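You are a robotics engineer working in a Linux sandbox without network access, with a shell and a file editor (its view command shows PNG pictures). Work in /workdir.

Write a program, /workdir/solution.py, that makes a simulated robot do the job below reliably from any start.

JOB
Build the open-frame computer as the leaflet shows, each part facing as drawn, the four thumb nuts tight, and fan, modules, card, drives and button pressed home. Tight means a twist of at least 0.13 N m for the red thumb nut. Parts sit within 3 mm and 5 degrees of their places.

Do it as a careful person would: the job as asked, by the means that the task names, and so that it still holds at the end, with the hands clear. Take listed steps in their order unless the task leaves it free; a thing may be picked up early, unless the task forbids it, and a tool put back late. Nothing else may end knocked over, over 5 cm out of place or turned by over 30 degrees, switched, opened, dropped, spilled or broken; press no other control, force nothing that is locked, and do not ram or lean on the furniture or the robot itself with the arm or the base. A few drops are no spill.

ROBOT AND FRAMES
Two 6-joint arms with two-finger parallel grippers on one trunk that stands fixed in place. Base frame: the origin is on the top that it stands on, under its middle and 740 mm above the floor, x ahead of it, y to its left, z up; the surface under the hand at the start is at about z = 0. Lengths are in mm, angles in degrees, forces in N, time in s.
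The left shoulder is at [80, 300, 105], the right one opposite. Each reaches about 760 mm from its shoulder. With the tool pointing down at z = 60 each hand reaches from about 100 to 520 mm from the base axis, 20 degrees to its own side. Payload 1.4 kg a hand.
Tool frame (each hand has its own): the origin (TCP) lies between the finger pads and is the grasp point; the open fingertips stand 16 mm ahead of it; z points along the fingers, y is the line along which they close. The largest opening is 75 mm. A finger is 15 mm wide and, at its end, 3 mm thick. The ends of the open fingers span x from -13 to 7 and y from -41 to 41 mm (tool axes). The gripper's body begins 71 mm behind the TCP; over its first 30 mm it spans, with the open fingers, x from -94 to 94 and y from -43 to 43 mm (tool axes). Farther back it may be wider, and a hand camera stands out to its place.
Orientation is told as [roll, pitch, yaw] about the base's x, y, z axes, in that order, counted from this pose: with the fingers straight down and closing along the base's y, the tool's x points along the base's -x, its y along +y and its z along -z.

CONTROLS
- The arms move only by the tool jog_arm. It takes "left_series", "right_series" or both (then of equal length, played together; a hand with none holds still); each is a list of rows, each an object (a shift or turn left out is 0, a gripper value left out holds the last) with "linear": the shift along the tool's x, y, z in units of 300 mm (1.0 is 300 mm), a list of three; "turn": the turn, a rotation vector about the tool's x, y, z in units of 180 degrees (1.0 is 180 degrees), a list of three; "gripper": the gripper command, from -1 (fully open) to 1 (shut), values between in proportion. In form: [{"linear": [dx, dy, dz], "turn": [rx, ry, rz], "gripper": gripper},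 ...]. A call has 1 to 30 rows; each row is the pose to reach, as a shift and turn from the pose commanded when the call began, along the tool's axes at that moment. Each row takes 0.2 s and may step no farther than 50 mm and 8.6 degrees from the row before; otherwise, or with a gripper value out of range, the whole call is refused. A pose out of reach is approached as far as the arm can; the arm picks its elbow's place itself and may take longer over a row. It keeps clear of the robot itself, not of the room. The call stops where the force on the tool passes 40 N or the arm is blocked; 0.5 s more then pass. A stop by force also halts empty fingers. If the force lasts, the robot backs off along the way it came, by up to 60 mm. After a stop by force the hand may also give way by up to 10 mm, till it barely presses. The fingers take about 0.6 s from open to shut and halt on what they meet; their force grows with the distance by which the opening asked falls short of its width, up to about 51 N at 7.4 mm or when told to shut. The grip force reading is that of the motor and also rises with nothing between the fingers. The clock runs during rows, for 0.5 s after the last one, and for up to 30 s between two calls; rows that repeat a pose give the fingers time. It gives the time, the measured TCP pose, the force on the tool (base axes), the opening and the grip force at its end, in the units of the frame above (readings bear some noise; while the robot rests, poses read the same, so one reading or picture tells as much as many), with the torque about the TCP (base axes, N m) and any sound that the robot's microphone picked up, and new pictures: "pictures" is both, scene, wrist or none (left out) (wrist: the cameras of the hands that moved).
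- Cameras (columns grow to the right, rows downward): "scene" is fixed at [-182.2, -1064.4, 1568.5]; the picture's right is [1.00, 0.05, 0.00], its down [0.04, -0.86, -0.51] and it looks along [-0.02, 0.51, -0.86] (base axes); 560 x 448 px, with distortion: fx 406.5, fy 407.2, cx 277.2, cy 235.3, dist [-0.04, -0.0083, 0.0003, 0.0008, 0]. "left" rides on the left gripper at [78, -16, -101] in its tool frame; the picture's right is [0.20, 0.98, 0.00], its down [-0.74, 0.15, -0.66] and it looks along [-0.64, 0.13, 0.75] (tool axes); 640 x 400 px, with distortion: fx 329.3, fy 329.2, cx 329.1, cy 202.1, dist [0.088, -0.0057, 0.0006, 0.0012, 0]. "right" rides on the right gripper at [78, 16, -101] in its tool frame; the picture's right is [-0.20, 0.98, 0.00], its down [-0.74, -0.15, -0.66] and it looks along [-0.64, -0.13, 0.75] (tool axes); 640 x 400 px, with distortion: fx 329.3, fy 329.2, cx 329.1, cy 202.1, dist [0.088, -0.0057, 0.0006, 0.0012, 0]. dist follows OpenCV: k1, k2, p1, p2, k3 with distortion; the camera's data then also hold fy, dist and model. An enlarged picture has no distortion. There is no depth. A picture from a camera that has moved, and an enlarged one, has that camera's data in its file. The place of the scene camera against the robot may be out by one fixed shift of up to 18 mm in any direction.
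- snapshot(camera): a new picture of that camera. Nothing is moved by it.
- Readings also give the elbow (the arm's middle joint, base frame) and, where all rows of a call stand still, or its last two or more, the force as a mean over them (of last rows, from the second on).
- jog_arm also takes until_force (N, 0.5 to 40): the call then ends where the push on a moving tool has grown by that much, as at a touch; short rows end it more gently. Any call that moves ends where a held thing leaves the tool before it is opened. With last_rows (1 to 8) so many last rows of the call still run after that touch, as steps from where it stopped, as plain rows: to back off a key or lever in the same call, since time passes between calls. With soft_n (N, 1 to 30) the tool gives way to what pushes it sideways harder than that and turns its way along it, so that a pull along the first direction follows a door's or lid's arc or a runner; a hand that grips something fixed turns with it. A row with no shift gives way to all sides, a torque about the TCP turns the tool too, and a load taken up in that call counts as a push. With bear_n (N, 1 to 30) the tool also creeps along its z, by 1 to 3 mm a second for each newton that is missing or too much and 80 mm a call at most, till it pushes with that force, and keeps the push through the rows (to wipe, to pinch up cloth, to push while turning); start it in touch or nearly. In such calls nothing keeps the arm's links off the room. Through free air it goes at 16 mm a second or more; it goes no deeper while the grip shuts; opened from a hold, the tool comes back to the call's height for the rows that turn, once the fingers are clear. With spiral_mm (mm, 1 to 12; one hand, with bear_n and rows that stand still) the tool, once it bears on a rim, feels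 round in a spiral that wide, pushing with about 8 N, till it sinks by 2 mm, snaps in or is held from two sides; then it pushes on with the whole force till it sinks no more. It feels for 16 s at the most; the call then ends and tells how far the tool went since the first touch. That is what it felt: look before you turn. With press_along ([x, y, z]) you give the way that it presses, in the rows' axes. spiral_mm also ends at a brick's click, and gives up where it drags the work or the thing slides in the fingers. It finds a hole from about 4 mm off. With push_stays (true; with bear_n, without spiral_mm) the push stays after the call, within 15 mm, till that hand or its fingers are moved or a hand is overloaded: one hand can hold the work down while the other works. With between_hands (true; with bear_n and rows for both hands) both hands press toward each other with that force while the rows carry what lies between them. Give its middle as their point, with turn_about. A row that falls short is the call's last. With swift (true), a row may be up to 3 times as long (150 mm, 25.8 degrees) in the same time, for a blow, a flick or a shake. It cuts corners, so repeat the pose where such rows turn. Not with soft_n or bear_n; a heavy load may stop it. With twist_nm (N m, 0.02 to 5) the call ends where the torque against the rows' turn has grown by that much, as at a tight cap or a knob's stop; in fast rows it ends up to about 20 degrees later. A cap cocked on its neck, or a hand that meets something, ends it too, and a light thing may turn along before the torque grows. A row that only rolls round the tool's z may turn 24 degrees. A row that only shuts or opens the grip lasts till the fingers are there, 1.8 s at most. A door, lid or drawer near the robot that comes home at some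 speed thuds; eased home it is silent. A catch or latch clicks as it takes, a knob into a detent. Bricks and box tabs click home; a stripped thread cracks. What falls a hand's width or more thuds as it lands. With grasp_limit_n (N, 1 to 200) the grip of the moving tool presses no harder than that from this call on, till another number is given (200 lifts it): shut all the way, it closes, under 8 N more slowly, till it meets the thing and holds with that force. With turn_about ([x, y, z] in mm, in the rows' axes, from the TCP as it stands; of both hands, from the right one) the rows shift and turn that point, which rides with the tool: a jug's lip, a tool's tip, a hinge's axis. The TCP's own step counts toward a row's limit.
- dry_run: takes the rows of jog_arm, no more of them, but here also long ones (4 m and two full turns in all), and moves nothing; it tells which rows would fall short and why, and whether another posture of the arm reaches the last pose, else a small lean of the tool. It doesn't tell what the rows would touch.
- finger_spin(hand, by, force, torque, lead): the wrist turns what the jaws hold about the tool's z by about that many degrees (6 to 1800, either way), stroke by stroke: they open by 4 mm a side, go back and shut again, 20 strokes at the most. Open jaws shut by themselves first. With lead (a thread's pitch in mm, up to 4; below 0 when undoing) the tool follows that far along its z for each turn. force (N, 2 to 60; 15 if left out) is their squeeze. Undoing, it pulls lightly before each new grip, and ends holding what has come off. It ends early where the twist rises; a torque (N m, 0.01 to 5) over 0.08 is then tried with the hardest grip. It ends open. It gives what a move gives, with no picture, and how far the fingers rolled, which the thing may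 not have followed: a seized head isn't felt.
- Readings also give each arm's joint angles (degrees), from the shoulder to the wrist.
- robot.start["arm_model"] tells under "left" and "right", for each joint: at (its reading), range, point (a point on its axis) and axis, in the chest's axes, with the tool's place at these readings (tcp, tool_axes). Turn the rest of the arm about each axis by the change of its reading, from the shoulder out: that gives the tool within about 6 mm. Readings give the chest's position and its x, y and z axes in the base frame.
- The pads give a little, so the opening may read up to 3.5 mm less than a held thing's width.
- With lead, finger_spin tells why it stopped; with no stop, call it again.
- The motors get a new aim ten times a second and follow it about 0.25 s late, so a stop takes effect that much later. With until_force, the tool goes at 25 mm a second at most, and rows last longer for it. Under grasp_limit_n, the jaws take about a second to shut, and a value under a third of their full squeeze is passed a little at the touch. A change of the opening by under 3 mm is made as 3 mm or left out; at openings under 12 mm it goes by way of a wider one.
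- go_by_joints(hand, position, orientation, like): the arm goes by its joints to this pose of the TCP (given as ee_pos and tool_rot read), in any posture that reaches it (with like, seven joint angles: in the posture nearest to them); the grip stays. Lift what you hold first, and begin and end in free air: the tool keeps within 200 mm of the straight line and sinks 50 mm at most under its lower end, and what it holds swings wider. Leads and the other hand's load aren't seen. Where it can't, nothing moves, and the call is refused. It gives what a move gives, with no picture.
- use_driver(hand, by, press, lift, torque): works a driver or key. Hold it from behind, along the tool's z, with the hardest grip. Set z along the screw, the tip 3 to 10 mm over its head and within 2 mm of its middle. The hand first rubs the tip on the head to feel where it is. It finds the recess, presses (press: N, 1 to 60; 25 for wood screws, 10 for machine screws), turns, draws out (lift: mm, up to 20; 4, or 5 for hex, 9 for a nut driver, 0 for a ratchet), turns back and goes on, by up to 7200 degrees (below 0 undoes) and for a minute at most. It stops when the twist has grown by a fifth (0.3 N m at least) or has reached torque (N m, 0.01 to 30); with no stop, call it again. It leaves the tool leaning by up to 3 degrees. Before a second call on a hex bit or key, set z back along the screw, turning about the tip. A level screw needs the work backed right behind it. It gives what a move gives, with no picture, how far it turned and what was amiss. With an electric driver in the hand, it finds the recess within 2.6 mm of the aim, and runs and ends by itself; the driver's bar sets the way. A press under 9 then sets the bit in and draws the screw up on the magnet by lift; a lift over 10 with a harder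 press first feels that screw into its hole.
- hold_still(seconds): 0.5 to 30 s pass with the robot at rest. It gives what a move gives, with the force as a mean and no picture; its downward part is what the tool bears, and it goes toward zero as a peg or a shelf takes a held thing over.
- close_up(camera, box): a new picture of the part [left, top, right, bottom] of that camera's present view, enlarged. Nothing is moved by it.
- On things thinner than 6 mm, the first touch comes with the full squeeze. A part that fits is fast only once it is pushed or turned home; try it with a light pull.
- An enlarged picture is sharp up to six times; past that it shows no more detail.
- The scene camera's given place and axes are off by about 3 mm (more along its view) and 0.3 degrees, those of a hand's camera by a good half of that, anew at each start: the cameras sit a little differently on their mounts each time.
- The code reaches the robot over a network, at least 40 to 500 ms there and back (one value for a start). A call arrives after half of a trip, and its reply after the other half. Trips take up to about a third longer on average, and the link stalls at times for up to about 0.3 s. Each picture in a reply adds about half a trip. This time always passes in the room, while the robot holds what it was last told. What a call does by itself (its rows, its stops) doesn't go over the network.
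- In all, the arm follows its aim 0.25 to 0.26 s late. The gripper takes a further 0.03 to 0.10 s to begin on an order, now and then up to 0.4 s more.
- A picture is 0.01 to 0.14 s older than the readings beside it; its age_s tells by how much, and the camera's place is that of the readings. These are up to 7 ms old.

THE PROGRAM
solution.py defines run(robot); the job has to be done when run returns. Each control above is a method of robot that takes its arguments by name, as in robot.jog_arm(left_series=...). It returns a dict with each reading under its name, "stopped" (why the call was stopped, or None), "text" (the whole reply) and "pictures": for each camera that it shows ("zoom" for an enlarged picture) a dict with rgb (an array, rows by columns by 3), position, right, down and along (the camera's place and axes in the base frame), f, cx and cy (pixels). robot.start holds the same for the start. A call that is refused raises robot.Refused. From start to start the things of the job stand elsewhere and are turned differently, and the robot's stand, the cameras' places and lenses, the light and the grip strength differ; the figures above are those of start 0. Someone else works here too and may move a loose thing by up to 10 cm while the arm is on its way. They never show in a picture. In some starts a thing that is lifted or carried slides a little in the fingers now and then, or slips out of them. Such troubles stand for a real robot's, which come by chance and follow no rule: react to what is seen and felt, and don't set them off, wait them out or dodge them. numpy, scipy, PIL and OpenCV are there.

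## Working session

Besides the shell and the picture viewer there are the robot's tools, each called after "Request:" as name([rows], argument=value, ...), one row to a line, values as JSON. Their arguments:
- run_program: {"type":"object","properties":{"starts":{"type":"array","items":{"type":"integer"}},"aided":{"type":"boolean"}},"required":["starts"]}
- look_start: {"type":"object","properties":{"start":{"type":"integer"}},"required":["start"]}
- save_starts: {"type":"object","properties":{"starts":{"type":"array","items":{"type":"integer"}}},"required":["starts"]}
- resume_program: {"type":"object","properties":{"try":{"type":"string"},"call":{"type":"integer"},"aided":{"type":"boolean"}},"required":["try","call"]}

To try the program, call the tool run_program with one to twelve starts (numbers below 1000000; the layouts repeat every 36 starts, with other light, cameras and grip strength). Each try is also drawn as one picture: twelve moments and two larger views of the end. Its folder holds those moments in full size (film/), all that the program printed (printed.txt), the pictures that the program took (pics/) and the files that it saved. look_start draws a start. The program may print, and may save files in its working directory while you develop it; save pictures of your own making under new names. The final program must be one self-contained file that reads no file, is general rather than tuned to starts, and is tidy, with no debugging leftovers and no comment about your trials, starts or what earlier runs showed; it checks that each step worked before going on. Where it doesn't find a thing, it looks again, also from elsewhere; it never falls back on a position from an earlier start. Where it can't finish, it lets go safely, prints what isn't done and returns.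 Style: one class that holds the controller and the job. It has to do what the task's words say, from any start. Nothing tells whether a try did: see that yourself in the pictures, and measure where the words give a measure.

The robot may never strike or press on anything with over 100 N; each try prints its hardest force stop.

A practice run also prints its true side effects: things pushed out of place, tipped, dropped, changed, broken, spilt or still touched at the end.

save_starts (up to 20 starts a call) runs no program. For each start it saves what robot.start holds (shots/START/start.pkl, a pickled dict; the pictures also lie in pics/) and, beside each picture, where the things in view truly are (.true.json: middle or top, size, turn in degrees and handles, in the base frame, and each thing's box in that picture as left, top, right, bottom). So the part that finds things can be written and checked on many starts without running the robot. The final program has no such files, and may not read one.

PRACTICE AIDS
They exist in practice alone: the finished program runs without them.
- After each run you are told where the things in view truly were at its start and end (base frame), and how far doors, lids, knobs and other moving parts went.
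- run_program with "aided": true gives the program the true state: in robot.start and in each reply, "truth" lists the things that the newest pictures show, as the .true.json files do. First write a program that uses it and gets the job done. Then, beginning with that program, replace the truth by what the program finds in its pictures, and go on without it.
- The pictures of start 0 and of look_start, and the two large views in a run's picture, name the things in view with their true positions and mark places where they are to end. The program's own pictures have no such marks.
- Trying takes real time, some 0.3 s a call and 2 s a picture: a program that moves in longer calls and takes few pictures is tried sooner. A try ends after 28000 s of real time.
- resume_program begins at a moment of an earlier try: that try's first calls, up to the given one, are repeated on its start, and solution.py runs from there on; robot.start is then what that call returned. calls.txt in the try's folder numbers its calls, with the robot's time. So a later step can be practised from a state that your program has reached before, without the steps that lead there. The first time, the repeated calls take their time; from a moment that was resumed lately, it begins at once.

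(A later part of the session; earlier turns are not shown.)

```bash
cd /workdir && cat src/f_find.py dev/harness.py
```

```text
    # ------------------------------------------------------------ finding the parts

    def missing(self):
        return list(KIT - Counter(thing.kind for thing in self.things))

    def read_colours(self, view):
        """Judges the view's colours against the table's. Returns whether the table's colour is known."""
        arm, camera, (height, width) = view.arm, self.camera(view.arm), view.valid.shape
        v, u = np.mgrid[1:height:3, 1:width:3]
        sight = rays(view, np.c_[u.ravel(), v.ravel()])
        down = sight @ camera[:3, :3].T
        masks = (cast(self.scene(view)[:2], sight, view.up)[1] >= 0,
                 on_table(camera[:3, 3] - down * camera[2, 3] / np.minimum(down[:, 2:], -1e-3)))
        hands, table = (cv2.resize(cv2.dilate(mask.reshape(u.shape).astype(np.uint8), np.ones((3, 3))), (width, height)) > 0
                        for mask in masks)
        view.open = view.valid & ~hands
        view.unexplained = view.open & table
        tones = np.log(cv2.GaussianBlur(view.rgb.astype(np.float32), (0, 0), .6) + 10) @ OPPONENT.T.astype(np.float32)
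        wood = tones[view.unexplained & (tones[..., 1] > .12) & (tones[..., 2] > .2)]
        if len(wood) > 5000:
            arm.woods.append(np.median(wood, 0))
        if arm.woods:
            view.maps = colour_maps(tones - np.median(arm.woods[-1:] * (len(arm.woods) // 2) + arm.woods, 0))
        return bool(arm.woods)

    def recognise(self, view, sought, T, place, agreement):
        """Checks a spotted part by its edges, then takes it for a known thing or a new one. Returns the thing, or None."""
        arm, kind, model = view.arm, sought.kind, SHAPES[sought.kind]
        back, turns, W = inv(self.camera(arm)), PARTS[kind].turns if kind in PARTS else [EYE], T @ place
        known = min((thing for thing in self.all_of(kind) if thing.holder is None and not any(thing is one for one in view.matched)),
                    key=lambda thing: norm(thing.T[:3, 3] - W[:3, 3]), default=None)
        if known is not None:
            W = min((W @ turn for turn in turns), key=lambda turned: norm(between(known.T, turned)[3:]))
        H = self.sensitivity(arm, W)
        doubt, tilt = np.sqrt(np.diag(H @ self.cov @ H.T)), np.array(TILT.get(kind, (.15, .15)))
        lean = np.eye(3) + np.outer(*2 * [inv(back @ W)[:3, 3] / norm(inv(back @ W)[:3, 3])]) * (doubt[2] / (.05 * model.radius + 1.5)) ** 2
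        cov = block_diag(lean * (.05 * model.radius + 1.5) ** 2, np.diag((np.r_[tilt + .4, 5] * DEG + doubt[3:]) ** 2))
        others = self.scene(view)[:2] + [(one, back @ T @ there) for one, there in sought.members if there is not place]
        found = fit(view, model, back @ W, cov, others, self.rng)
        self.note('spotted', view, (kind, agreement, found, W))
        if found is None or found.count < 15 or not found.good or found.score < .42 or found.score * agreement < CONVINCING:
            return None
        if known is not None:
            prior, H = self.expect(arm, known)
            step, room = between(prior, found.M), H @ self.cov @ H.T + inv(found.info + inv(cov)) + spread(.7, .5)
            step[5] *= len(turns) < 5
            if step @ inv(room) @ step > 35:
                if norm(step[:3]) < 18 + .1 * model.radius and norm(step[3:]) < 12 * DEG:
                    self.cov += self.upset(None if known.placed else known, arm)
                else:
                    known = None
        if known is None:
            A = adjoint(pose(W[:3, :3].T @ T[:3, :3]))
            known = self.add_thing(kind, W, A @ spread([40, 40, .4], [*tilt, 15]) @ A.T)
        self.learn(view, known, found)
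        known.merit, known.stand = min(known.merit + found.score * agreement, 1.2), sought.stand and (sought.stand, place)
        return known

    def discover(self, view, patterns, patience=2):
        """Finds things in a wide view by their colours."""
        view.matched = []
        for sought in patterns if self.read_colours(view) else ():
            camera, found, failed = self.camera(view.arm), [], []
            for agreement, T in spot(view, camera, sought, self.rng):
                steps = [between(T, other) for other in failed]
                if agreement < .45 or len(failed) >= patience:
                    break
                if (any(norm(between(T, other)[:3]) < 1.2 * sought.radius for other in found)
                        or any(norm(step[:3]) < .15 * sought.radius and (abs(step[5]) < .3 or sought.radius < 25) for step in steps)):
                    continue
                count = len(view.matched)
                for place in sought.places:
                    corrected = level(self.camera(view.arm) @ inv(camera) @ T)
                    view.matched += filter(None, [self.recognise(view, sought, corrected, place, agreement)])
                (found if len(view.matched) > count else failed).append(T)
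                if len(view.matched) > count:
                    hull = np.concatenate([apply(inv(camera) @ T @ place, model.hull) for model, place in sought.members])
                    outline = cv2.convexHull(project(view, hull[hull[:, 2] > 20]).astype(np.int32))
                    view.unexplained &= cv2.fillConvexPoly(np.zeros(view.open.shape, np.uint8), outline, 1) == 0
            self.weed(view, sought.kind)
        if view.arm.woods:
            self.chart(view)

    def weed(self, view, kind):
        """Drops the least convincing things of a kind where they overlap or are too many."""
        for thing in self.all_of(kind):
            X = apply(inv(self.camera(view.arm)) @ self.where(thing), thing.shape.hull)
            if not any(thing is one for one in view.matched) and X[:, 2].min() > 20 and lookup(view.open, project(view, X)).mean() > .9:
                thing.merit *= .6
        kept = []
        for thing in sorted(self.all_of(kind), key=lambda one: -one.merit - 9 * (one.holder is not None or one.placed and kind != 'frame')):
            if len(kept) < KIT[kind] and all(norm(self.where(thing)[:3, 3] - self.where(one)[:3, 3]) > 13 for one in kept):
                kept.append(thing)
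            else:
                self.things = [one for one in self.things if one is not thing]

    def add_stands(self):
        """Puts a stand under each part that has lately been seen to rest on one."""
        for thing in [thing for thing in self.things if thing.stand]:
            (kind, place), thing.stand = thing.stand, None
            self.things = [other for other in self.things if other.kind != kind]
            self.add_thing(kind, level(thing.T @ inv(place)), spread([3, 3, .3], [.15, .15, 2]))

    def chart(self, view):
        """Adds to a map of the table where a view shows paper and where wood."""
        X = apply(inv(self.camera(view.arm)), CHART)
        paper = view.open * (view.maps[list(TONES).index('white')] - view.maps[0])
        self.paper += lookup(paper, project(view, X)) * (X[..., 2] > 20)

    def add_leaflet(self):
        """Puts the leaflet, which only stands in the way, where the map shows paper along its foot and wood round it."""
        foot = np.arange(-200, 201, 10) - 96j
        probes = np.r_[foot + 8j, foot + 24j, foot - 10j, [side * x - 85j for side in (-1, 1) for x in range(218, 260, 4)]]
        signs, best = np.where(np.arange(len(probes)) < 2 * len(foot), 1, -1), np.array([580., 0, -90])
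        for reach in ([130, 600, 40], [15, 60, 5]):
            guesses = best + self.rng.uniform(-1, 1, (40000, 3)) * reach
            points = (guesses[:, :2] @ [1, 1j])[:, None] + np.exp(1j * guesses[:, 2:] * DEG) * probes
            best = guesses[(lookup(np.tanh(self.paper), np.stack([points.real, points.imag + 900], -1) / 5) @ signs).argmax()]
        self.add_thing('leaflet', at(*best[:2], 0, best[2]), spread(0, 0))

    def survey(self, arm, roll, patterns, phase=0.):
        """Sweeps the camera over the arm's half of the table."""
        for swing in (np.arange(-100, 101, 28.5) + phase) * arm.side * np.sign(roll):
            T = arm.home @ at(yaw=swing) @ at(285 - 45 * (abs(swing) > 60), 0, 75, 0, -16) @ at(yaw=roll * arm.side) @ DOWN
            if self.travel(arm, self.solve(arm, T)):
                self.discover(self.take(arm), patterns)

    def overlook(self, point, height=230):
        """Takes a camera to some place from which it looks down on a point. Returns its arm, or None."""
        for arm in sorted(self.free_arms(), key=lambda arm: norm(arm.home[:3, 3] - point) * self.rng.uniform(1, 1.3)):
            q, distance, sight = self.vantages(arm, point)
            room, costs = self.obstacles(arm), np.abs(distance - height) / 60 + 3 * sight[:, 2] + self.rng.random(len(q))
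            for k in np.argsort(costs)[:30]:
                if self.frames(arm, q[k])[6, 2, 3] > height / 2 + 15 and self.clearance(arm, q[k], arm.width, room)[0] > 28:
                    if self.travel(arm, q[k]):
                        return arm
                    break

    def search(self, kinds):
        """Looks again till all things of these kinds are known: where one was last seen, then everywhere."""
        def done():
            return not set(kinds) & set(self.missing())

        patterns = [sought for sought in DELIVERED + LEFT_OVER
                    if sum(thing.placed for thing in self.all_of(sought.kind)) + len(sought.places) <= KIT[sought.kind]]
        for spread_out in (0, 0, 50, 80, 80, 120, 120):
            if self.last_seen is not None and not done():
                arm = self.overlook(np.r_[self.last_seen[:2, 3] + self.rng.normal(0, spread_out, 2), 10])
                if arm is not None:
                    self.discover(self.take(arm), patterns, 4)
        for arm, roll in itertools.product(self.free_arms(), (-50, 20, 95)):
            if not done():
                self.park(self.partner(arm))
                self.survey(arm, roll, patterns, self.rng.uniform(-14, 14))
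        self.add_stands()

    def follow_frame(self):
        """Finds the frame again after it has been moved, and takes all that is on it along."""
        frame = self.all_of('frame')[0]
        old, load = frame.T, [thing for thing in self.things if thing.placed and thing is not frame]
        sought = pattern('frame', 'black', [at(z=PLATE_Z)], None, [(thing.shape, inv(level(old)) @ thing.T) for thing in load])
        self.things = [thing for thing in self.things if not thing.placed]
        for spread_out in (0, 30, 60, 60, 90, 90):
            arm = None if self.all_of('frame') else self.overlook(old[:3, 3] + self.rng.normal(0, [spread_out, spread_out, 0]))
            if arm is not None:
                self.discover(self.take(arm), [sought], 4)
        found = self.all_of('frame')
        for thing in load if found else ():
            self.restart(thing, found[0].T @ inv(old) @ thing.T, spread(1, .5))
        self.things += load + [frame] * (not found)

    def free_arms(self):
        return [arm for arm in self.arms if arm.held is None]

    def begin(self):
        for arm in self.arms:
            self.sync(arm)
            self.calibrate_mount(arm)
            self.slide(arm, at(-50, 0, 45) @ self.tool(arm), 15)
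            self.set_fingers(arm, 0)
            self.park(arm)
        for arm in self.arms:
            for roll in (-85, 85):
                self.survey(arm, roll, DELIVERED)
            self.park(arm)
        self.add_leaflet()
        self.search(KIT)
import sys,time,pickle,os
os.environ['OPENBLAS_NUM_THREADS']='1'
sys.path.insert(0,'/workdir/dev')
import core
from core import *
np.set_printoptions(precision=2,suppress=True,linewidth=220)
NAMES={'open frame':('frame',PLATE_Z-23),'green motherboard':('board',21.6-36),'white spacer':('spacer',-8),'red thumb nut':('nut',-10),'start button':('button',-12),'cpu chip':('chip',-2),
 'heat sink':('sink',-18),'heat sink fan':('fan',-8),'ram module':('module',-17),'graphics card':('card',-38),'solid-state drive':('drive',-50),'chip stand':('chip_stand',-7),
 'module stand':('module_stand',-5),'card stand':('card_stand',-8),'drive stand':('drive_stand',-11),'motherboard rest':('board_stand',-10),'computer leaflet':('leaflet',-133)}
def tpose(t):
    k,dz=NAMES[t['name']];c=t['centre'];return k,at(c[0],c[1],c[2]+dz,t['yaw'])@at(y=2.9*(k=='card'))
def ypr(T): return np.r_[T[:3,3],Rotation.from_matrix(T[:3,:3]).as_euler('ZYX',degrees=True)]
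def dd(s): return np.r_[s[:3],s[3:]/DEG]
core.ypr=ypr;core.dd=dd
def overlay(view,items,others,s=1.):
    o=(255*(view.rgb[...,::-1]/255.)**.75).astype(np.uint8);o=cv2.resize(o,None,fx=s,fy=s,interpolation=cv2.INTER_CUBIC) if s!=1 else o.copy()
    for m,M in items:
        e=visible_edges(view,m,M,[x for x in others if not np.allclose(x[1],M,atol=4) or x[0] is not m],900)
        if not len(e.u): continue
        off,q=edge_candidates(view,e,3,.8,3);good=(q*(np.abs(off)<1.3)).max(1)>.3
        for u,g in zip(e.u,good): cv2.circle(o,tuple(np.round(((u+.5)*s-.5)*8).astype(int)),6,(0,255,255) if g else (255,0,255),-1,cv2.LINE_AA,3)
    return o
class Spy:
    def __init__(s,r): sys.stdout=open('log.txt','w',1);s.r=r;s.start=r.start;s.Refused=r.Refused;s.truth=r.start.get('truth');s.n=0;s.t={};s.time=0
    def __getattr__(s,name):
        f=getattr(s.r,name)
        def g(**k):
            t=time.time();o=f(**k);s.n+=1;s.t[name]=s.t.get(name,0)+time.time()-t;s.time=o.get('time',s.time)
            if o.get('pictures'): s.truth=o.get('truth')
            if o.get('stopped'): print('  STOP',s.n,name,o['stopped'])
            for kk in o:
                if kk not in s.start and not kk.startswith('stop') and not o.get('pictures') and 'mean force' not in kk and 'joints allow' not in kk: print('  KEY',s.n,kk,o[kk])
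            for l in o.get('text','').split('\n'):
                if l and not l.startswith(('time','left_','right_','chest','stop','heard')) and 'joints allow a turn' not in l and not o.get('pictures'): print('  #',s.n,l[:400])
            return o
        return g
class Dev(Builder):
    cheat=False;verbose=0
    def __init__(s,robot):
        s.views=[];s.calls=[];s.t0=time.time();s.tm={};super().__init__(Spy(robot))
    def say(s,*a): print(f'[{s.robot.n} {s.robot.time:.0f}s {time.time()-s.t0:.0f}r]',*a,flush=True)
    def call(s,control,**k):
        o=super().call(control,**k)
        s.calls.append(dict(n=s.robot.n,control=control,stopped=o.get('stopped'),opts={a:b for a,b in k.items() if 'series' not in a},arms=[dict(cmd=a.cmd,read=a.read,synced=a.synced,F=o[a.name+'_force'],M=o[a.name+'_ft_torque'],w=a.width,held=a.held and a.held.kind,moved=a.name+'_series' in k) for a in s.arms]))
        return o
    def note(s,what,arm,thing=None):
        if what=='spotted':
            k,a,f,W=thing;r=s.views[arm.no];r.setdefault('spots',[]).append((k,float(a),0 if f is None else float(f.score),W[:2,3].round()))
            if f is not None and f.good and f.count>=15 and f.score*a>=CONVINCING: r['fits'].append((k,f.M,float(f.score),True,None))
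            return
        if what=='way':
            s.say('WAY',thing.kind,ypr(s.where(thing))[[0,1,3]].round(),round(float(arm.cost),1),[(a.name,int(k),ypr(PARTS[thing.kind].grips[k]@at(z=PAD)@DOWN).round().astype(int).tolist()) for a,k in getattr(arm,'holds',[])],'' if getattr(arm,'spot',None) is None else ypr(arm.spot)[[0,1,3]].round());return
        t,goal=s.aim;s.say(' ',what,t.kind,dd(between(goal(0),s.where(t))),'F',s.reply[arm.name+'_force'],'w',arm.width,f'v{len(s.views)-1}')
    def settle(s,arm,T,goal,allowed,*a,**k):
        n=s.robot.n;e0=dd(between(goal,s.tool(arm)@T));r=super().settle(arm,T,goal,allowed,*a,**k)
        if s.verbose and s.robot.n>n: s.say('   settle',r,s.robot.n-n,e0,'->',dd(between(goal,s.tool(arm)@T)))
        return r
    def checkpoint(s,name):
        d={k:v for k,v in s.__dict__.items() if k not in('robot','views','calls','t0','tm','reply','aim','holds')}
        d['reply']={k:v for k,v in s.reply.items() if k!='pictures'};d['n']=s.robot.n;d['time']=s.robot.time
        pickle.dump(d,open(f'ck_{s.robot.n}.pkl','wb'));s.say('CHECKPOINT',name)
    @classmethod
    def restore(c,robot,run,n):
        import glob
        s=c.__new__(c);d=pickle.load(open(glob.glob(f'/workdir/runs/{run}*')[0]+f'/ck_{n}.pkl','rb'));s.robot=Spy(robot);s.robot.n=d.pop('n');s.robot.time=d.pop('time')
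        s.__dict__.update(d);s.views=[];s.calls=[];s.t0=time.time();s.tm={}
        for t in s.things: t.shape=SHAPES[t.kind];t.placed|=t.kind=='frame'
        s.__dict__.pop('verbose',0);s.snapped=False;s.holds=[];s.__dict__.setdefault('last_seen',None);s.__dict__.setdefault('paper',np.zeros(CHART.shape[:2]))
        for t in s.things: t.__dict__.setdefault('shunned',0.);t.__dict__.setdefault('stand',None);t.__dict__.setdefault('merit',1.);t.__dict__.setdefault('origin',t.T)
        if run<'033':
            for t in s.all_of('card'): t.T=t.T@at(y=2.9)
        for a in s.arms: a.__dict__.setdefault('woods',[]);a.drift=slice(a.states.stop-6,a.states.stop)
        return s
    def take(s,arm,point=None,size=60.):
        v=super().take(arm,point,size);v.no=len(s.views);v.truth=s.robot.truth
        os.makedirs('v',exist_ok=True);name=os.path.abspath(f'v/{v.no}.'+('png' if point is None and not getattr(s,'done',0) else 'jpg'));cv2.imwrite(name,v.rgb,[] if name[-3:]=='png' else [cv2.IMWRITE_JPEG_QUALITY,93,cv2.IMWRITE_JPEG_SAMPLING_FACTOR,cv2.IMWRITE_JPEG_SAMPLING_FACTOR_444])
        s.views.append(dict(file=name,f=v.f,centre=v.centre,valid=cv2.imencode('.png',v.valid.astype(np.uint8))[1],arm=arm.name,width=arm.width,mount=arm.mount,read=arm.read,cmd=arm.cmd,up=v.up,call=s.robot.n,truth=v.truth,fits=[],
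            camera=s.tool(arm)@arm.mount,other=(s.partner(arm).width,s.tool(s.partner(arm))),things=[(t.kind,s.where(t)) for t in s.things]))
        return v
    def measure(s,view,thing,*a,**k):
        t=time.time();prior=inv(s.tool(view.arm)@view.arm.mount)@s.where(thing);f=super().measure(view,thing,*a,**k);s.tm['fit']=s.tm.get('fit',0)+time.time()-t
        r=s.views[view.no];r['camera']=s.tool(view.arm)@view.arm.mount;r['things']=[(t.kind,s.where(t)) for t in s.things]
        if f is not None:
            r['fits'].append((thing.kind,f.M,float(f.score),bool(f.good),prior))
            if s.verbose>1 or (s.verbose and not f.good): print(f'    v{view.no} {thing.kind} score {f.score:.2f} n {f.count:.0f} step',dd(f.step),'' if f.good else 'BAD')
        return f
    def route(s,*a,**k):
        t=time.time();p=super().route(*a,**k);s.tm['route']=s.tm.get('route',0)+time.time()-t
        if p is None: s.say('NO ROUTE',a[0].name,s.joints(a[0]),a[1])
        return p
    def discover(s,view,*a,**k):
        if not s.cheat: return super().discover(view,*a,**k)
        for t in view.truth or []:
            if t['name'] not in NAMES: continue
            k,T=tpose(t)
            if not any(o.kind==k and norm(s.where(o)[:2,3]-T[:2,3])<15 for o in s.things) and (k in s.missing() or 'stand' in k):
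                if s.last_seen is not None: s.say('REFOUND',t,'last',ypr(s.last_seen))
                s.add_thing(k,T,spread([1,1,3 if k=='frame' else .3],[3,.3,1] if k=='module' else [.15,2 if k=='card' else .15,1]) if k!='leaflet' else spread(10,3))
        for t in sorted(s.things,key=lambda t:-t.shape.radius):
            if t.kind!='leaflet': s.measure(view,t)
    def install(s,kind,host,seat):
        r=super().install(kind,host,seat);t=s.current;H=s.all_of(host)[0].T@seat
        s.say('DONE' if r is None else 'GAVE UP',kind,'est',dd(s.offset(t,s.all_of(host)[0],seat)) if t is not None else '','true',[ypr(inv(H)@T)[:4] for T in s.truth_of(kind) if norm(T[:2,3]-H[:2,3])<15],s.snapped)
        s.done=getattr(s,'done',0)+(r is None);s.checkpoint(kind);return r
    def job(s,last=99):
        try:
            if not s.things: s.begin();s.checkpoint('survey')
            for st in STEPS[getattr(s,'done',0):last]:
                if s.install(*st) is not None: break
            s.finish()
        except Exception:
            import traceback;traceback.print_exc(file=sys.stdout)
        finally: s.dump()
    def truth_of(s,kind): return [tpose(t)[1] for t in s.robot.truth or [] if t['name'] in NAMES and NAMES[t['name']][0]==kind]
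    def dump(s):
        pickle.dump(dict(views=s.views,calls=s.calls,things=[(t.kind,s.where(t)) for t in s.things],errors=[a.errors for a in s.arms]),open('log.pkl','wb'))
        s.say('times',{k:round(v) for k,v in {**s.robot.t,**s.tm}.items()})
def load_view(r):
    rgb=cv2.imdecode(r['jpg'],1) if 'jpg' in r else cv2.imread(r['dir']+'/v/'+os.path.basename(r['file']) if 'dir' in r else r['file']);v=Record(rgb=rgb,f=r['f'],centre=r['centre'],valid=(np.unpackbits(r['valid'])[:rgb.size//3].reshape(rgb.shape[:2]) if 'jpg' in r else cv2.imdecode(r['valid'],0))>0,blurred={},up=r['up'])
    v.gripper=gripper_shape(r['width']);v.scene=[(v.gripper,inv(r['mount']))]+([(gripper_shape(r['other'][0]),inv(r['camera'])@r['other'][1])] if 'other' in r else [])+[(SHAPES[k],inv(r['camera'])@T) for k,T in r['things']];return v
```

```bash
cd /workdir && cat src/a_geom.py src/b_shapes.py
```

```text
"""Builds the open-frame computer.

Every part has a small solid model. The hand cameras fit these models to their pictures, and a Kalman
filter turns the fits into the places of the parts and the errors of the arms' readings. Moves are planned
in joint space against the same models. Lengths are in mm, joint angles in degrees.
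"""
import functools
import itertools
from collections import Counter
from types import SimpleNamespace as Record

import cv2
import numpy as np
from scipy.linalg import block_diag
from scipy.ndimage import distance_transform_edt
from scipy.spatial.distance import cdist
from scipy.spatial.transform import Rotation

# ---------------------------------------------------------------- rigid motions

DEG = np.pi / 180
EYE = np.eye(4)


def pose(R=np.eye(3), p=(0, 0, 0)):
    T = np.eye(4)
    T[:3, :3], T[:3, 3] = R, p
    return T


def spin(vector):
    return cv2.Rodrigues(np.array(vector, float))[0]


def at(x=0., y=0., z=0., yaw=0., pitch=0., roll=0.):
    return pose(spin([0, 0, yaw * DEG]) @ spin([0, pitch * DEG, 0]) @ spin([roll * DEG, 0, 0]), (x, y, z))


def inv(T):
    return np.linalg.inv(T)


def apply(T, points):
    shift = T[..., :3, 3]
    return np.asarray(points, float) @ np.swapaxes(T[..., :3, :3], -1, -2) + (shift if T.ndim == 2 else shift[:, None])


def nudge(T, step):
    """T moved by a shift and a rotation vector along its own axes."""
    return T @ pose(spin(step[3:]), step[:3])


def between(A, B):
    """The step with which nudge takes A to B."""
    D = inv(A) @ B
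    return np.r_[D[:3, 3], Rotation.from_matrix(D[:3, :3]).as_rotvec()]


def adjoint(T):
    """Carries a small step given in the frame T over to the frame that T is given in."""
    A = np.kron(np.eye(2), T[:3, :3])
    A[:3, 3:] = np.cross(T[:3, 3], T[:3, :3].T).T
    return A


def spread(shift, turn):
    """A covariance of steps from deviations in mm and degrees."""
    return np.diag(np.r_[np.ones(3) * shift, np.ones(3) * turn * DEG] ** 2)


def level(T):
    """The upright pose on the table under T."""
    return at(T[0, 3], T[1, 3], 0, np.arctan2(T[1, 0], T[0, 0]) / DEG)


def norm(v):
    return np.linalg.norm(v, axis=-1)


# ---------------------------------------------------------------- the arm

DOWN = at(pitch=180)
LINKS = [((0, 0, 0), 2), ((20, 0, 0), 1), ((0, 0, 264), 1), ((245, 0, 60), 1), ((74, 0, 0), 2), ((0, 0, 0), 0)]
FLANGE = at(166.3, 0, -44, pitch=90)
LOW = np.array([-140, -80, -64, -88, -88, -118.])
HIGH = np.array([140, 118, 85, 88, 88, 118.])
FRICTION = np.array([[-.4, 0, 0, -.55, -.68, -.76], [.4, 0, 0, .55, .68, .76]])
FRICTION_BY_LOAD = np.array([[0, -1.3, -1.25, -2.4, -2, -2], [0, .93, .9, 1.8, 2, 2]])
SCATTER = np.array([.1, .3, .45, .2, .1, .1])
STIFFNESS = np.array([80, 80, 80, 10, 10, 10]) * 1000 * DEG
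FINGER = [(-71, -94, 7, 2, 28), (-52, -67.5, 5.1, 3.8, 25.1), (-10.4, -28.5, 5.35, .67, 7.6), (15, -6.3, 5.7, 0, 2.93),
          (16, -3, 4, 0, 2)]
OPEN = 75.


def chain(base, q):
    """The frames of the six links and of the tool, for any number of postures."""
    q = np.asarray(q, float) * DEG
    T, frames = base, []
    for joint, (offset, axis) in enumerate(LINKS):
        link = np.tile(pose(p=offset), q.shape[:-1] + (1, 1))
        a, b = (axis + 1) % 3, (axis + 2) % 3
        link[..., a, a] = link[..., b, b] = np.cos(q[..., joint])
        link[..., b, a] = np.sin(q[..., joint])
        link[..., a, b] = -link[..., b, a]
        T = T @ link
        frames.append(T)
    return np.stack(frames + [T @ FLANGE], -3)


def posture(base, tool):
    """The joint angles for tool poses; NaN where they are too far."""
    T = inv(base) @ tool @ inv(FLANGE)
    x, y, z = np.moveaxis(T[..., :3, 3], -1, 0)
    swing = np.arctan2(y, x)
    c, s = np.cos(swing)[..., None], np.sin(swing)[..., None]
    out, across = c * T[..., 0, :3] + s * T[..., 1, :3], c * T[..., 1, :3] - s * T[..., 0, :3]
    pitch = np.arctan2(-T[..., 2, 0], out[..., 0])
    pitch = np.where(pitch < -2, pitch + 2 * np.pi, pitch)
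    r, h = np.hypot(x, y) - 20 - 74 * np.cos(pitch), z + 74 * np.sin(pitch)
    d, upper, fore = np.hypot(r, h), 264, np.hypot(245, 60)
    with np.errstate(invalid='ignore'):
        shoulder = np.pi / 2 - np.arctan2(h, r) - np.arccos((upper ** 2 + d * d - fore ** 2) / (2 * upper * d))
        elbow = np.pi / 2 + np.arctan2(60, 245) - np.arccos((upper ** 2 + fore ** 2 - d * d) / (2 * upper * fore))
    return np.stack([swing, shoulder, elbow, pitch - shoulder - elbow, np.arcsin(np.clip(across[..., 0], -1, 1)),
                     np.arctan2(-across[..., 2], across[..., 1])], -1) / DEG


def jacobian(frames, T):
    """The step of the frame T, riding on the tool, for a degree of each joint."""
    axes = np.array([frames[j][:3, axis] for j, (_, axis) in enumerate(LINKS)]) * DEG
    return np.c_[np.cross(axes, T[:3, 3] - frames[:6, :3, 3]) @ T[:3, :3], axes @ T[:3, :3]].T


def hand_balls(width, side):
    """Balls (x, y, z, radius) that fill the fingers, the gripper and its camera."""
    balls = []
    for z in (14.5, 10, 4, -3, -11, -21, -34, -49, -64):
        back, front, thick = (np.interp(z, [f[0] for f in FINGER], [f[k] for f in FINGER]) for k in (1, 2, 4))
        r = thick / 2
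        for x in np.linspace(back + r, front - r, 4):
            balls += [(x, sign * (width / 2 + r), z, r * (1 if z > -15 else 1.15)) for sign in (-1, 1)]
    balls += [(x, y, -88, 23) for x in (-74, -44, -14) for y in (-36, 0, 36)]
    balls += [(-44, 0, -120, 40), (-44, 0, -160, 42), (30, -8 * side, -118, 14), (78, -16 * side, -103, 25)]
    return np.array(balls)


ARM_BALLS = ([(1, (0, 0, z), 46) for z in (0, 70, 135, 200, 264)] + [(2, (x, 0, 60), 42) for x in (60, 120, 180, 245)]
             + [(3, (37, 0, 0), 40), (3, (74, 0, 55), 42)])

# ---------------------------------------------------------------- solid models

COLOURS = dict(wood=(165, 115, 65), pcb=(32, 105, 56), black=(42, 42, 42), hole=(14, 14, 14), blue=(40, 85, 155),
               cream=(215, 205, 180), yellow=(225, 185, 50), plate=(172, 172, 170), white=(215, 212, 200),
               red=(165, 25, 15), purple=(95, 50, 140), orange=(215, 115, 45), green=(65, 160, 70),
               grey=(108, 108, 108), steel=(150, 150, 150), teal=(22, 48, 54))
INK = .03


def prism(outline, z0, z1, colour, weight=1., T=EYE, top=None, circle=None):
    """A convex solid. Its weight tells how much its edges count in a fit."""
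    outline = np.array(outline, float)
    return Record(foot=outline, top=outline if top is None else np.array(top, float), z=(z0, z1), colour=colour,
                  weight=weight, T=T, circle=circle, bevel=0.)


def oblong(x0, x1, y0, y1):
    return [(x0, y0), (x1, y0), (x1, y1), (x0, y1)]


def box(x, y, length, width, *rest):
    return prism(oblong(x - length / 2, x + length / 2, y - width / 2, y + width / 2), *rest)


def rounded(bevel, solid):
    """The box with its edges taken off."""
    solid.bevel = bevel
    return solid


def disc(x, y, r, *rest):
    a = np.arange(16) * np.pi / 8
    return prism(np.c_[x + 1.01 * r * np.cos(a), y + 1.01 * r * np.sin(a)], *rest, circle=(x, y, r))


def ticks(length, step):
    n = max(int(length / step + .4), 1)
    return (np.arange(n)[:, None] + .5) / n


def solid_edges(s, step):
    """For each edge, rows of point, tangent and radius; a radius marks the outline of a cylinder."""
    (z0, z1), runs = s.z, []
    if s.bevel:
        low, high = np.r_[s.foot[0], z0], np.r_[s.foot[2], z1]
        cores = [(low + cut, high - cut) for cut in s.bevel * (1 - np.eye(3))]
        return [run for a, b in cores for run in solid_edges(prism(oblong(a[0], b[0], a[1], b[1]), a[2], b[2], ''), step)]
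    levels = [(s.top, z1)] if z1 - z0 < .3 else [(s.foot, z0), (s.top, z1)]

    def line(a, b, radius=0.):
        u = ticks(norm(b - a), step)
        runs.append(np.c_[a + u * (b - a), 0 * u + (b - a) / norm(b - a), 0 * u + radius])

    if s.circle:
        x, y, r = s.circle
        a = ticks(max(6.3 * r, 16 * step), step) * 2 * np.pi
        runs += [np.c_[x + r * np.cos(a), y + r * np.sin(a), z + 0 * a, -np.sin(a), np.cos(a), 0 * a, 0 * a]
                 for _, z in levels]
        for sign in (-1, 1)[:2 * len(levels) - 2]:
            line(np.r_[x, y, z0], np.r_[x, y, z1], sign * r)
    else:
        for i in range(len(s.foot)):
            for ring, z in levels:
                line(np.r_[ring[i - 1], z], np.r_[ring[i], z])
            if len(levels) > 1:
                line(np.r_[s.foot[i], z0], np.r_[s.top[i], z1])
    return [np.c_[apply(s.T, rows[:, :3]), rows[:, 3:6] @ s.T[:3, :3].T, rows[:, 6]] for rows in runs]


def shape(solids, step=.8):
    """Prepares solids for ray casting (planes), for fitting (edge points) and for planning (boxes)."""
    planes, edges, corners, boxes = [], [np.zeros((0, 10))], [], []
    for k, s in enumerate(solids):
        foot, top = np.insert(s.foot, 2, s.z[0], 1), np.insert(s.top, 2, s.z[1], 1)
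        n = np.cross(np.roll(foot, -1, 0) - foot, top - foot)
        n = np.r_[n / norm(n)[:, None], [[0, 0, 1], [0, 0, -1]]]
        d = (n * np.r_[foot, top[:1], foot[:1]]).sum(1)
        if s.bevel:
            a, b = np.nonzero(np.triu(np.abs(n @ n.T) < .5))
            n, d = np.r_[n, (n[a] + n[b]) / 2 ** .5], np.r_[d, (d[a] + d[b] - s.bevel) / 2 ** .5]
        n = n @ s.T[:3, :3].T
        planes.append(np.c_[n, d + n @ s.T[:3, 3], np.full(len(n), k)])
        own = np.r_[foot, top]
        corners.append(apply(s.T, own))
        if s.z[1] - s.z[0] > .3:
            boxes.append((s.T @ pose(p=(own.min(0) + own.max(0)) / 2), np.ptp(own, axis=0) / 2))
        for rows in solid_edges(s, step) if s.weight else ():
            edges.append(np.c_[rows, np.tile([k, s.weight, len(edges)], (len(rows), 1))])
    planes, corners = np.concatenate(planes).astype(np.float32), np.concatenate(corners)
    owner = planes[:, 4].astype(int)
    hull = np.concatenate([apply(T, list(itertools.product(*(np.linspace(-h, h, int(h / 9) + 2) for h in half))))
                           for T, half in sorted(boxes, key=lambda b: -np.sort(b[1])[1:].prod())[:3]])
    return Record(normals=planes[:, :3], offsets=planes[:, 3], owner=owner,
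                  first=np.searchsorted(owner, np.arange(len(solids))), edges=np.concatenate(edges), hull=hull,
                  names=np.array([s.colour for s in solids]), colours=np.array([COLOURS[s.colour] for s in solids], float),
                  sharp=np.array([not s.bevel for s in solids]), middle=(corners.min(0) + corners.max(0)) / 2,
                  radius=norm(np.ptp(corners, axis=0)) / 2,
                  box_poses=np.array([b[0] for b in boxes]), box_halves=np.array([b[1] for b in boxes]))


def gripper_shape(width, weight=0.):
    solids = [box(-42, 0, 104, 110, -110, -68, 'black', 0)]
    for sign in (-1, 1):
        rings = [oblong(back, front, *sorted(sign * (width / 2 + np.array([gap, thick]))))
                 for _, back, front, gap, thick in FINGER]
        solids += [prism(rings[k], FINGER[k][0], FINGER[k + 1][0], 'black', weight * (k > 0), top=rings[k + 1])
                   for k in range(4)]
    return shape(solids)


CORNERS = [(-1, -1), (1, 1), (-1, 1), (1, -1)]
HOLES = [(94.3 * a, 77.3 * b) for a, b in CORNERS]
POSTS = [(-33, 8.1), (77.2, 8.1)]
SOCKET = (22.1, 8.1)
SLOTS = [(16, -42), (16, -62)]
CARD_SLOT = (-69.1, 14.1)
BOARD_X = -52
BAYS = [(133.7, 40.3), (93.6, 40.3)]
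RING = (113.7, -55)
PLATE_Z = 16.
STUD = 30.


def frame_solids():
    solids = [box(0, 0, 336, 195.4, -5.4, 0, 'plate'), disc(*RING, 19, 0, 16.2, 'black'),
              disc(*RING, 10.6, 16.2, 16.2 + INK, 'hole', .5)]
    for (x, y), top in zip(HOLES, (STUD, STUD, STUD - 4, STUD - 4)):
        solids += [disc(BOARD_X + x, y, 2, 0, top - 2, 'steel'), disc(BOARD_X + x, y, .8, top - 2, top, 'steel', 0)]
    for x, y in BAYS:
        solids += [box(x, y, 15.6, 78.6, 0, 24.1, 'black'), box(x, y, 10.5, 73.8, 24.1, 24.1 + INK, 'hole', .5)]
    return solids


def board_solids():
    sx, sy = SOCKET
    solids = [box(0, 0, 203, 170, -1.6, 0, 'pcb'), box(sx, sy, 45, 45, 0, 2.9, 'cream'),
              prism([(-9.1, -23), (1.3, -23), (-9.1, -12.6)], 0, INK, 'yellow'),
              box(22.1, 49.9, 64.2, 15.2, 0, 19.8, 'black', .3), box(*CARD_SLOT, 9.1, 91.6, 0, 10, 'blue')]
    for x, y in HOLES:
        solids += [disc(x, y, 5.1, 0, INK, 'white', 2), disc(x, y, 2.65, 0, 2 * INK, 'steel')]
    for x, y in SLOTS:
        solids += [box(x, y, 140.6, 8.5, 0, 7.15, 'black'), box(x, y, 136.1, 4, 7.15, 7.15 + INK, 'hole', .3)]
    for a, b in CORNERS:
        solids += [box(sx + 21 * a, sy + 15.25 * b, 3.2, 7.1, 2.9, 5.5, 'cream', .5),
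                   box(sx + 15.25 * a, sy + 21 * b, 7.1, 3.2, 2.9, 5.5, 'cream', .5)]
    for x, y in POSTS:
        solids += [disc(x, y, 4, 0, 11.6, 'steel', 0), disc(x, y, 2, 11.6, 24.5, 'steel', .5),
                   disc(x, y, .8, 24.5, 26.5, 'steel', 0)]
    for k in range(4):
        solids += [disc(-22.1 - 8 * k, 48.2, 3, 0, 7.5, 'steel', 0), disc(-22.1 - 8 * k, 48.2, 2.8, 7.5, 7.5 + INK, 'white', .5)]
    return solids + [box(x, 74.3, length, 22, 0, height, 'steel', .5)
                     for x, length, height in ((-36.1, 18, 23.7), (-12, 20, 29.7), (14, 20, 29.7), (40.1, 18, 17.7))]


def cut_square(half, cut):
    return [(cut - half, -half), (half, -half), (half, half), (-half, half), (-half, cut - half)]


def sink_solids():
    solids = [box(0, 0, 54.9, 56, 4.2, 29.6, 'steel'), box(0, 0, 128, 15.9, 4.2, 6.3, 'black', 1.5),
              box(0, 0, 30, 30, 0, 4.2, 'steel', 0)]
    for a in (-1, 1):
        solids += [disc(55 * a, 0, 3, 6.3, 6.3 + INK, 'steel', 2), disc(23.5 * a, 23.5 * a, 2, 29.6, 35, 'steel', .5)]
    return solids


def card_solids():
    solids = [rounded(1.4, box(0, -3.75, 17.8, 142.5, 11.4, 70.5, 'black')), box(0, .5, 1.6, 85, 0, 11.4, 'yellow', 0),
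              box(0, -44.2, 12.3, 48.3, 70.5, 70.5 + INK, 'green', 2), box(0, 68.1, 17.8, 1.3, 11.6, 76, 'steel', .5)]
    face = at(8.9, yaw=90, roll=90)
    for y in (-40, 22.5):
        solids += [disc(y, 39.4, 25.25, 0, INK, 'green', 1, face), disc(y, 39.4, 22.6, 0, 2 * INK, 'black', 1, face)]
    return solids


SHAPES = dict(
    frame=shape(frame_solids(), 1.5),
    board=shape(board_solids(), 1.5),
    spacer=shape([disc(0, 0, 6.5, 0, 16, 'white'), disc(0, 0, 2.5, 16, 16 + INK, 'grey')]),
    nut=shape([disc(0, 0, 8.8, 6.4, 20, 'red'), disc(0, 0, 6.1, 0, 6.4, 'red'), disc(0, 0, 2.3, 20, 20 + INK, 'hole')]),
    button=shape([disc(0, 0, 10.05, 0, 13.1, 'black'), disc(0, 0, 13.5, 13.1, 21.2, 'steel'),
                  disc(0, 0, 9.5, 21.2, 23.2, 'green')]),
    chip=shape([prism(cut_square(19, 5.1), 0, 1.5, 'pcb'), prism(cut_square(16.1, 8), 1.5, 4.4, 'steel'),
                prism([(-11.2, -11.2), (-.9, -11.2), (-11.2, -.9)], 4.4, 4.4 + INK, 'yellow')]),
    sink=shape(sink_solids()),
    fan=shape([box(0, 0, 56, 56, 0, 15, 'black'), disc(0, 0, 26.3, 15, 15 + INK, 'teal', .5),
               disc(0, 0, 7.5, 15, 15 + 2 * INK, 'white', 0)]
              + [disc(23.6 * a, 23.6 * b, 2.2, 15, 15 + INK, 'hole', 2) for a, b in CORNERS]),
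    module=shape([box(0, 0, 133, 6.55, 8.4, 34, 'white'), box(46.6, 0, 30, 6.9, 26.8, 34.3, 'purple', 2),
                  box(0, 0, 133, 1.3, 0, 8.4, 'yellow', .3)]),
    card=shape(card_solids()),
    drive=shape([box(0, 0, 6.75, 70, 6, 100, 'blue'), box(0, 27.6, 7.4, 15.4, 94.5, 100.3, 'orange', 2),
                 box(0, -6, 6.75, 58, 0, 6, 'black', .5), box(0, 61.7, 56.4, 61, 0, INK, 'white', 1, at(3.38, yaw=90, roll=90))]),
    chip_stand=shape([box(0, 0, 48, 48, 0, 3, 'black'), box(0, 0, 26, 26, 3, 14, 'black', 0)]),
    module_stand=shape([box(0, 0, 152, 70, 0, 10.5, 'grey')]),
    card_stand=shape([box(0, 0, 60, 120, 0, 15, 'grey')]),
    drive_stand=shape([box(0, 0, 80, 90, 0, 22, 'grey')]),
    board_stand=shape([box(0, 0, 136, 140, 0, 20, 'grey', 0)]),
    leaflet=shape([box(0, -3, 420, 6, 0, 297, 'white', 1, at(0, -96, 0, roll=-27))], 3),
)
```

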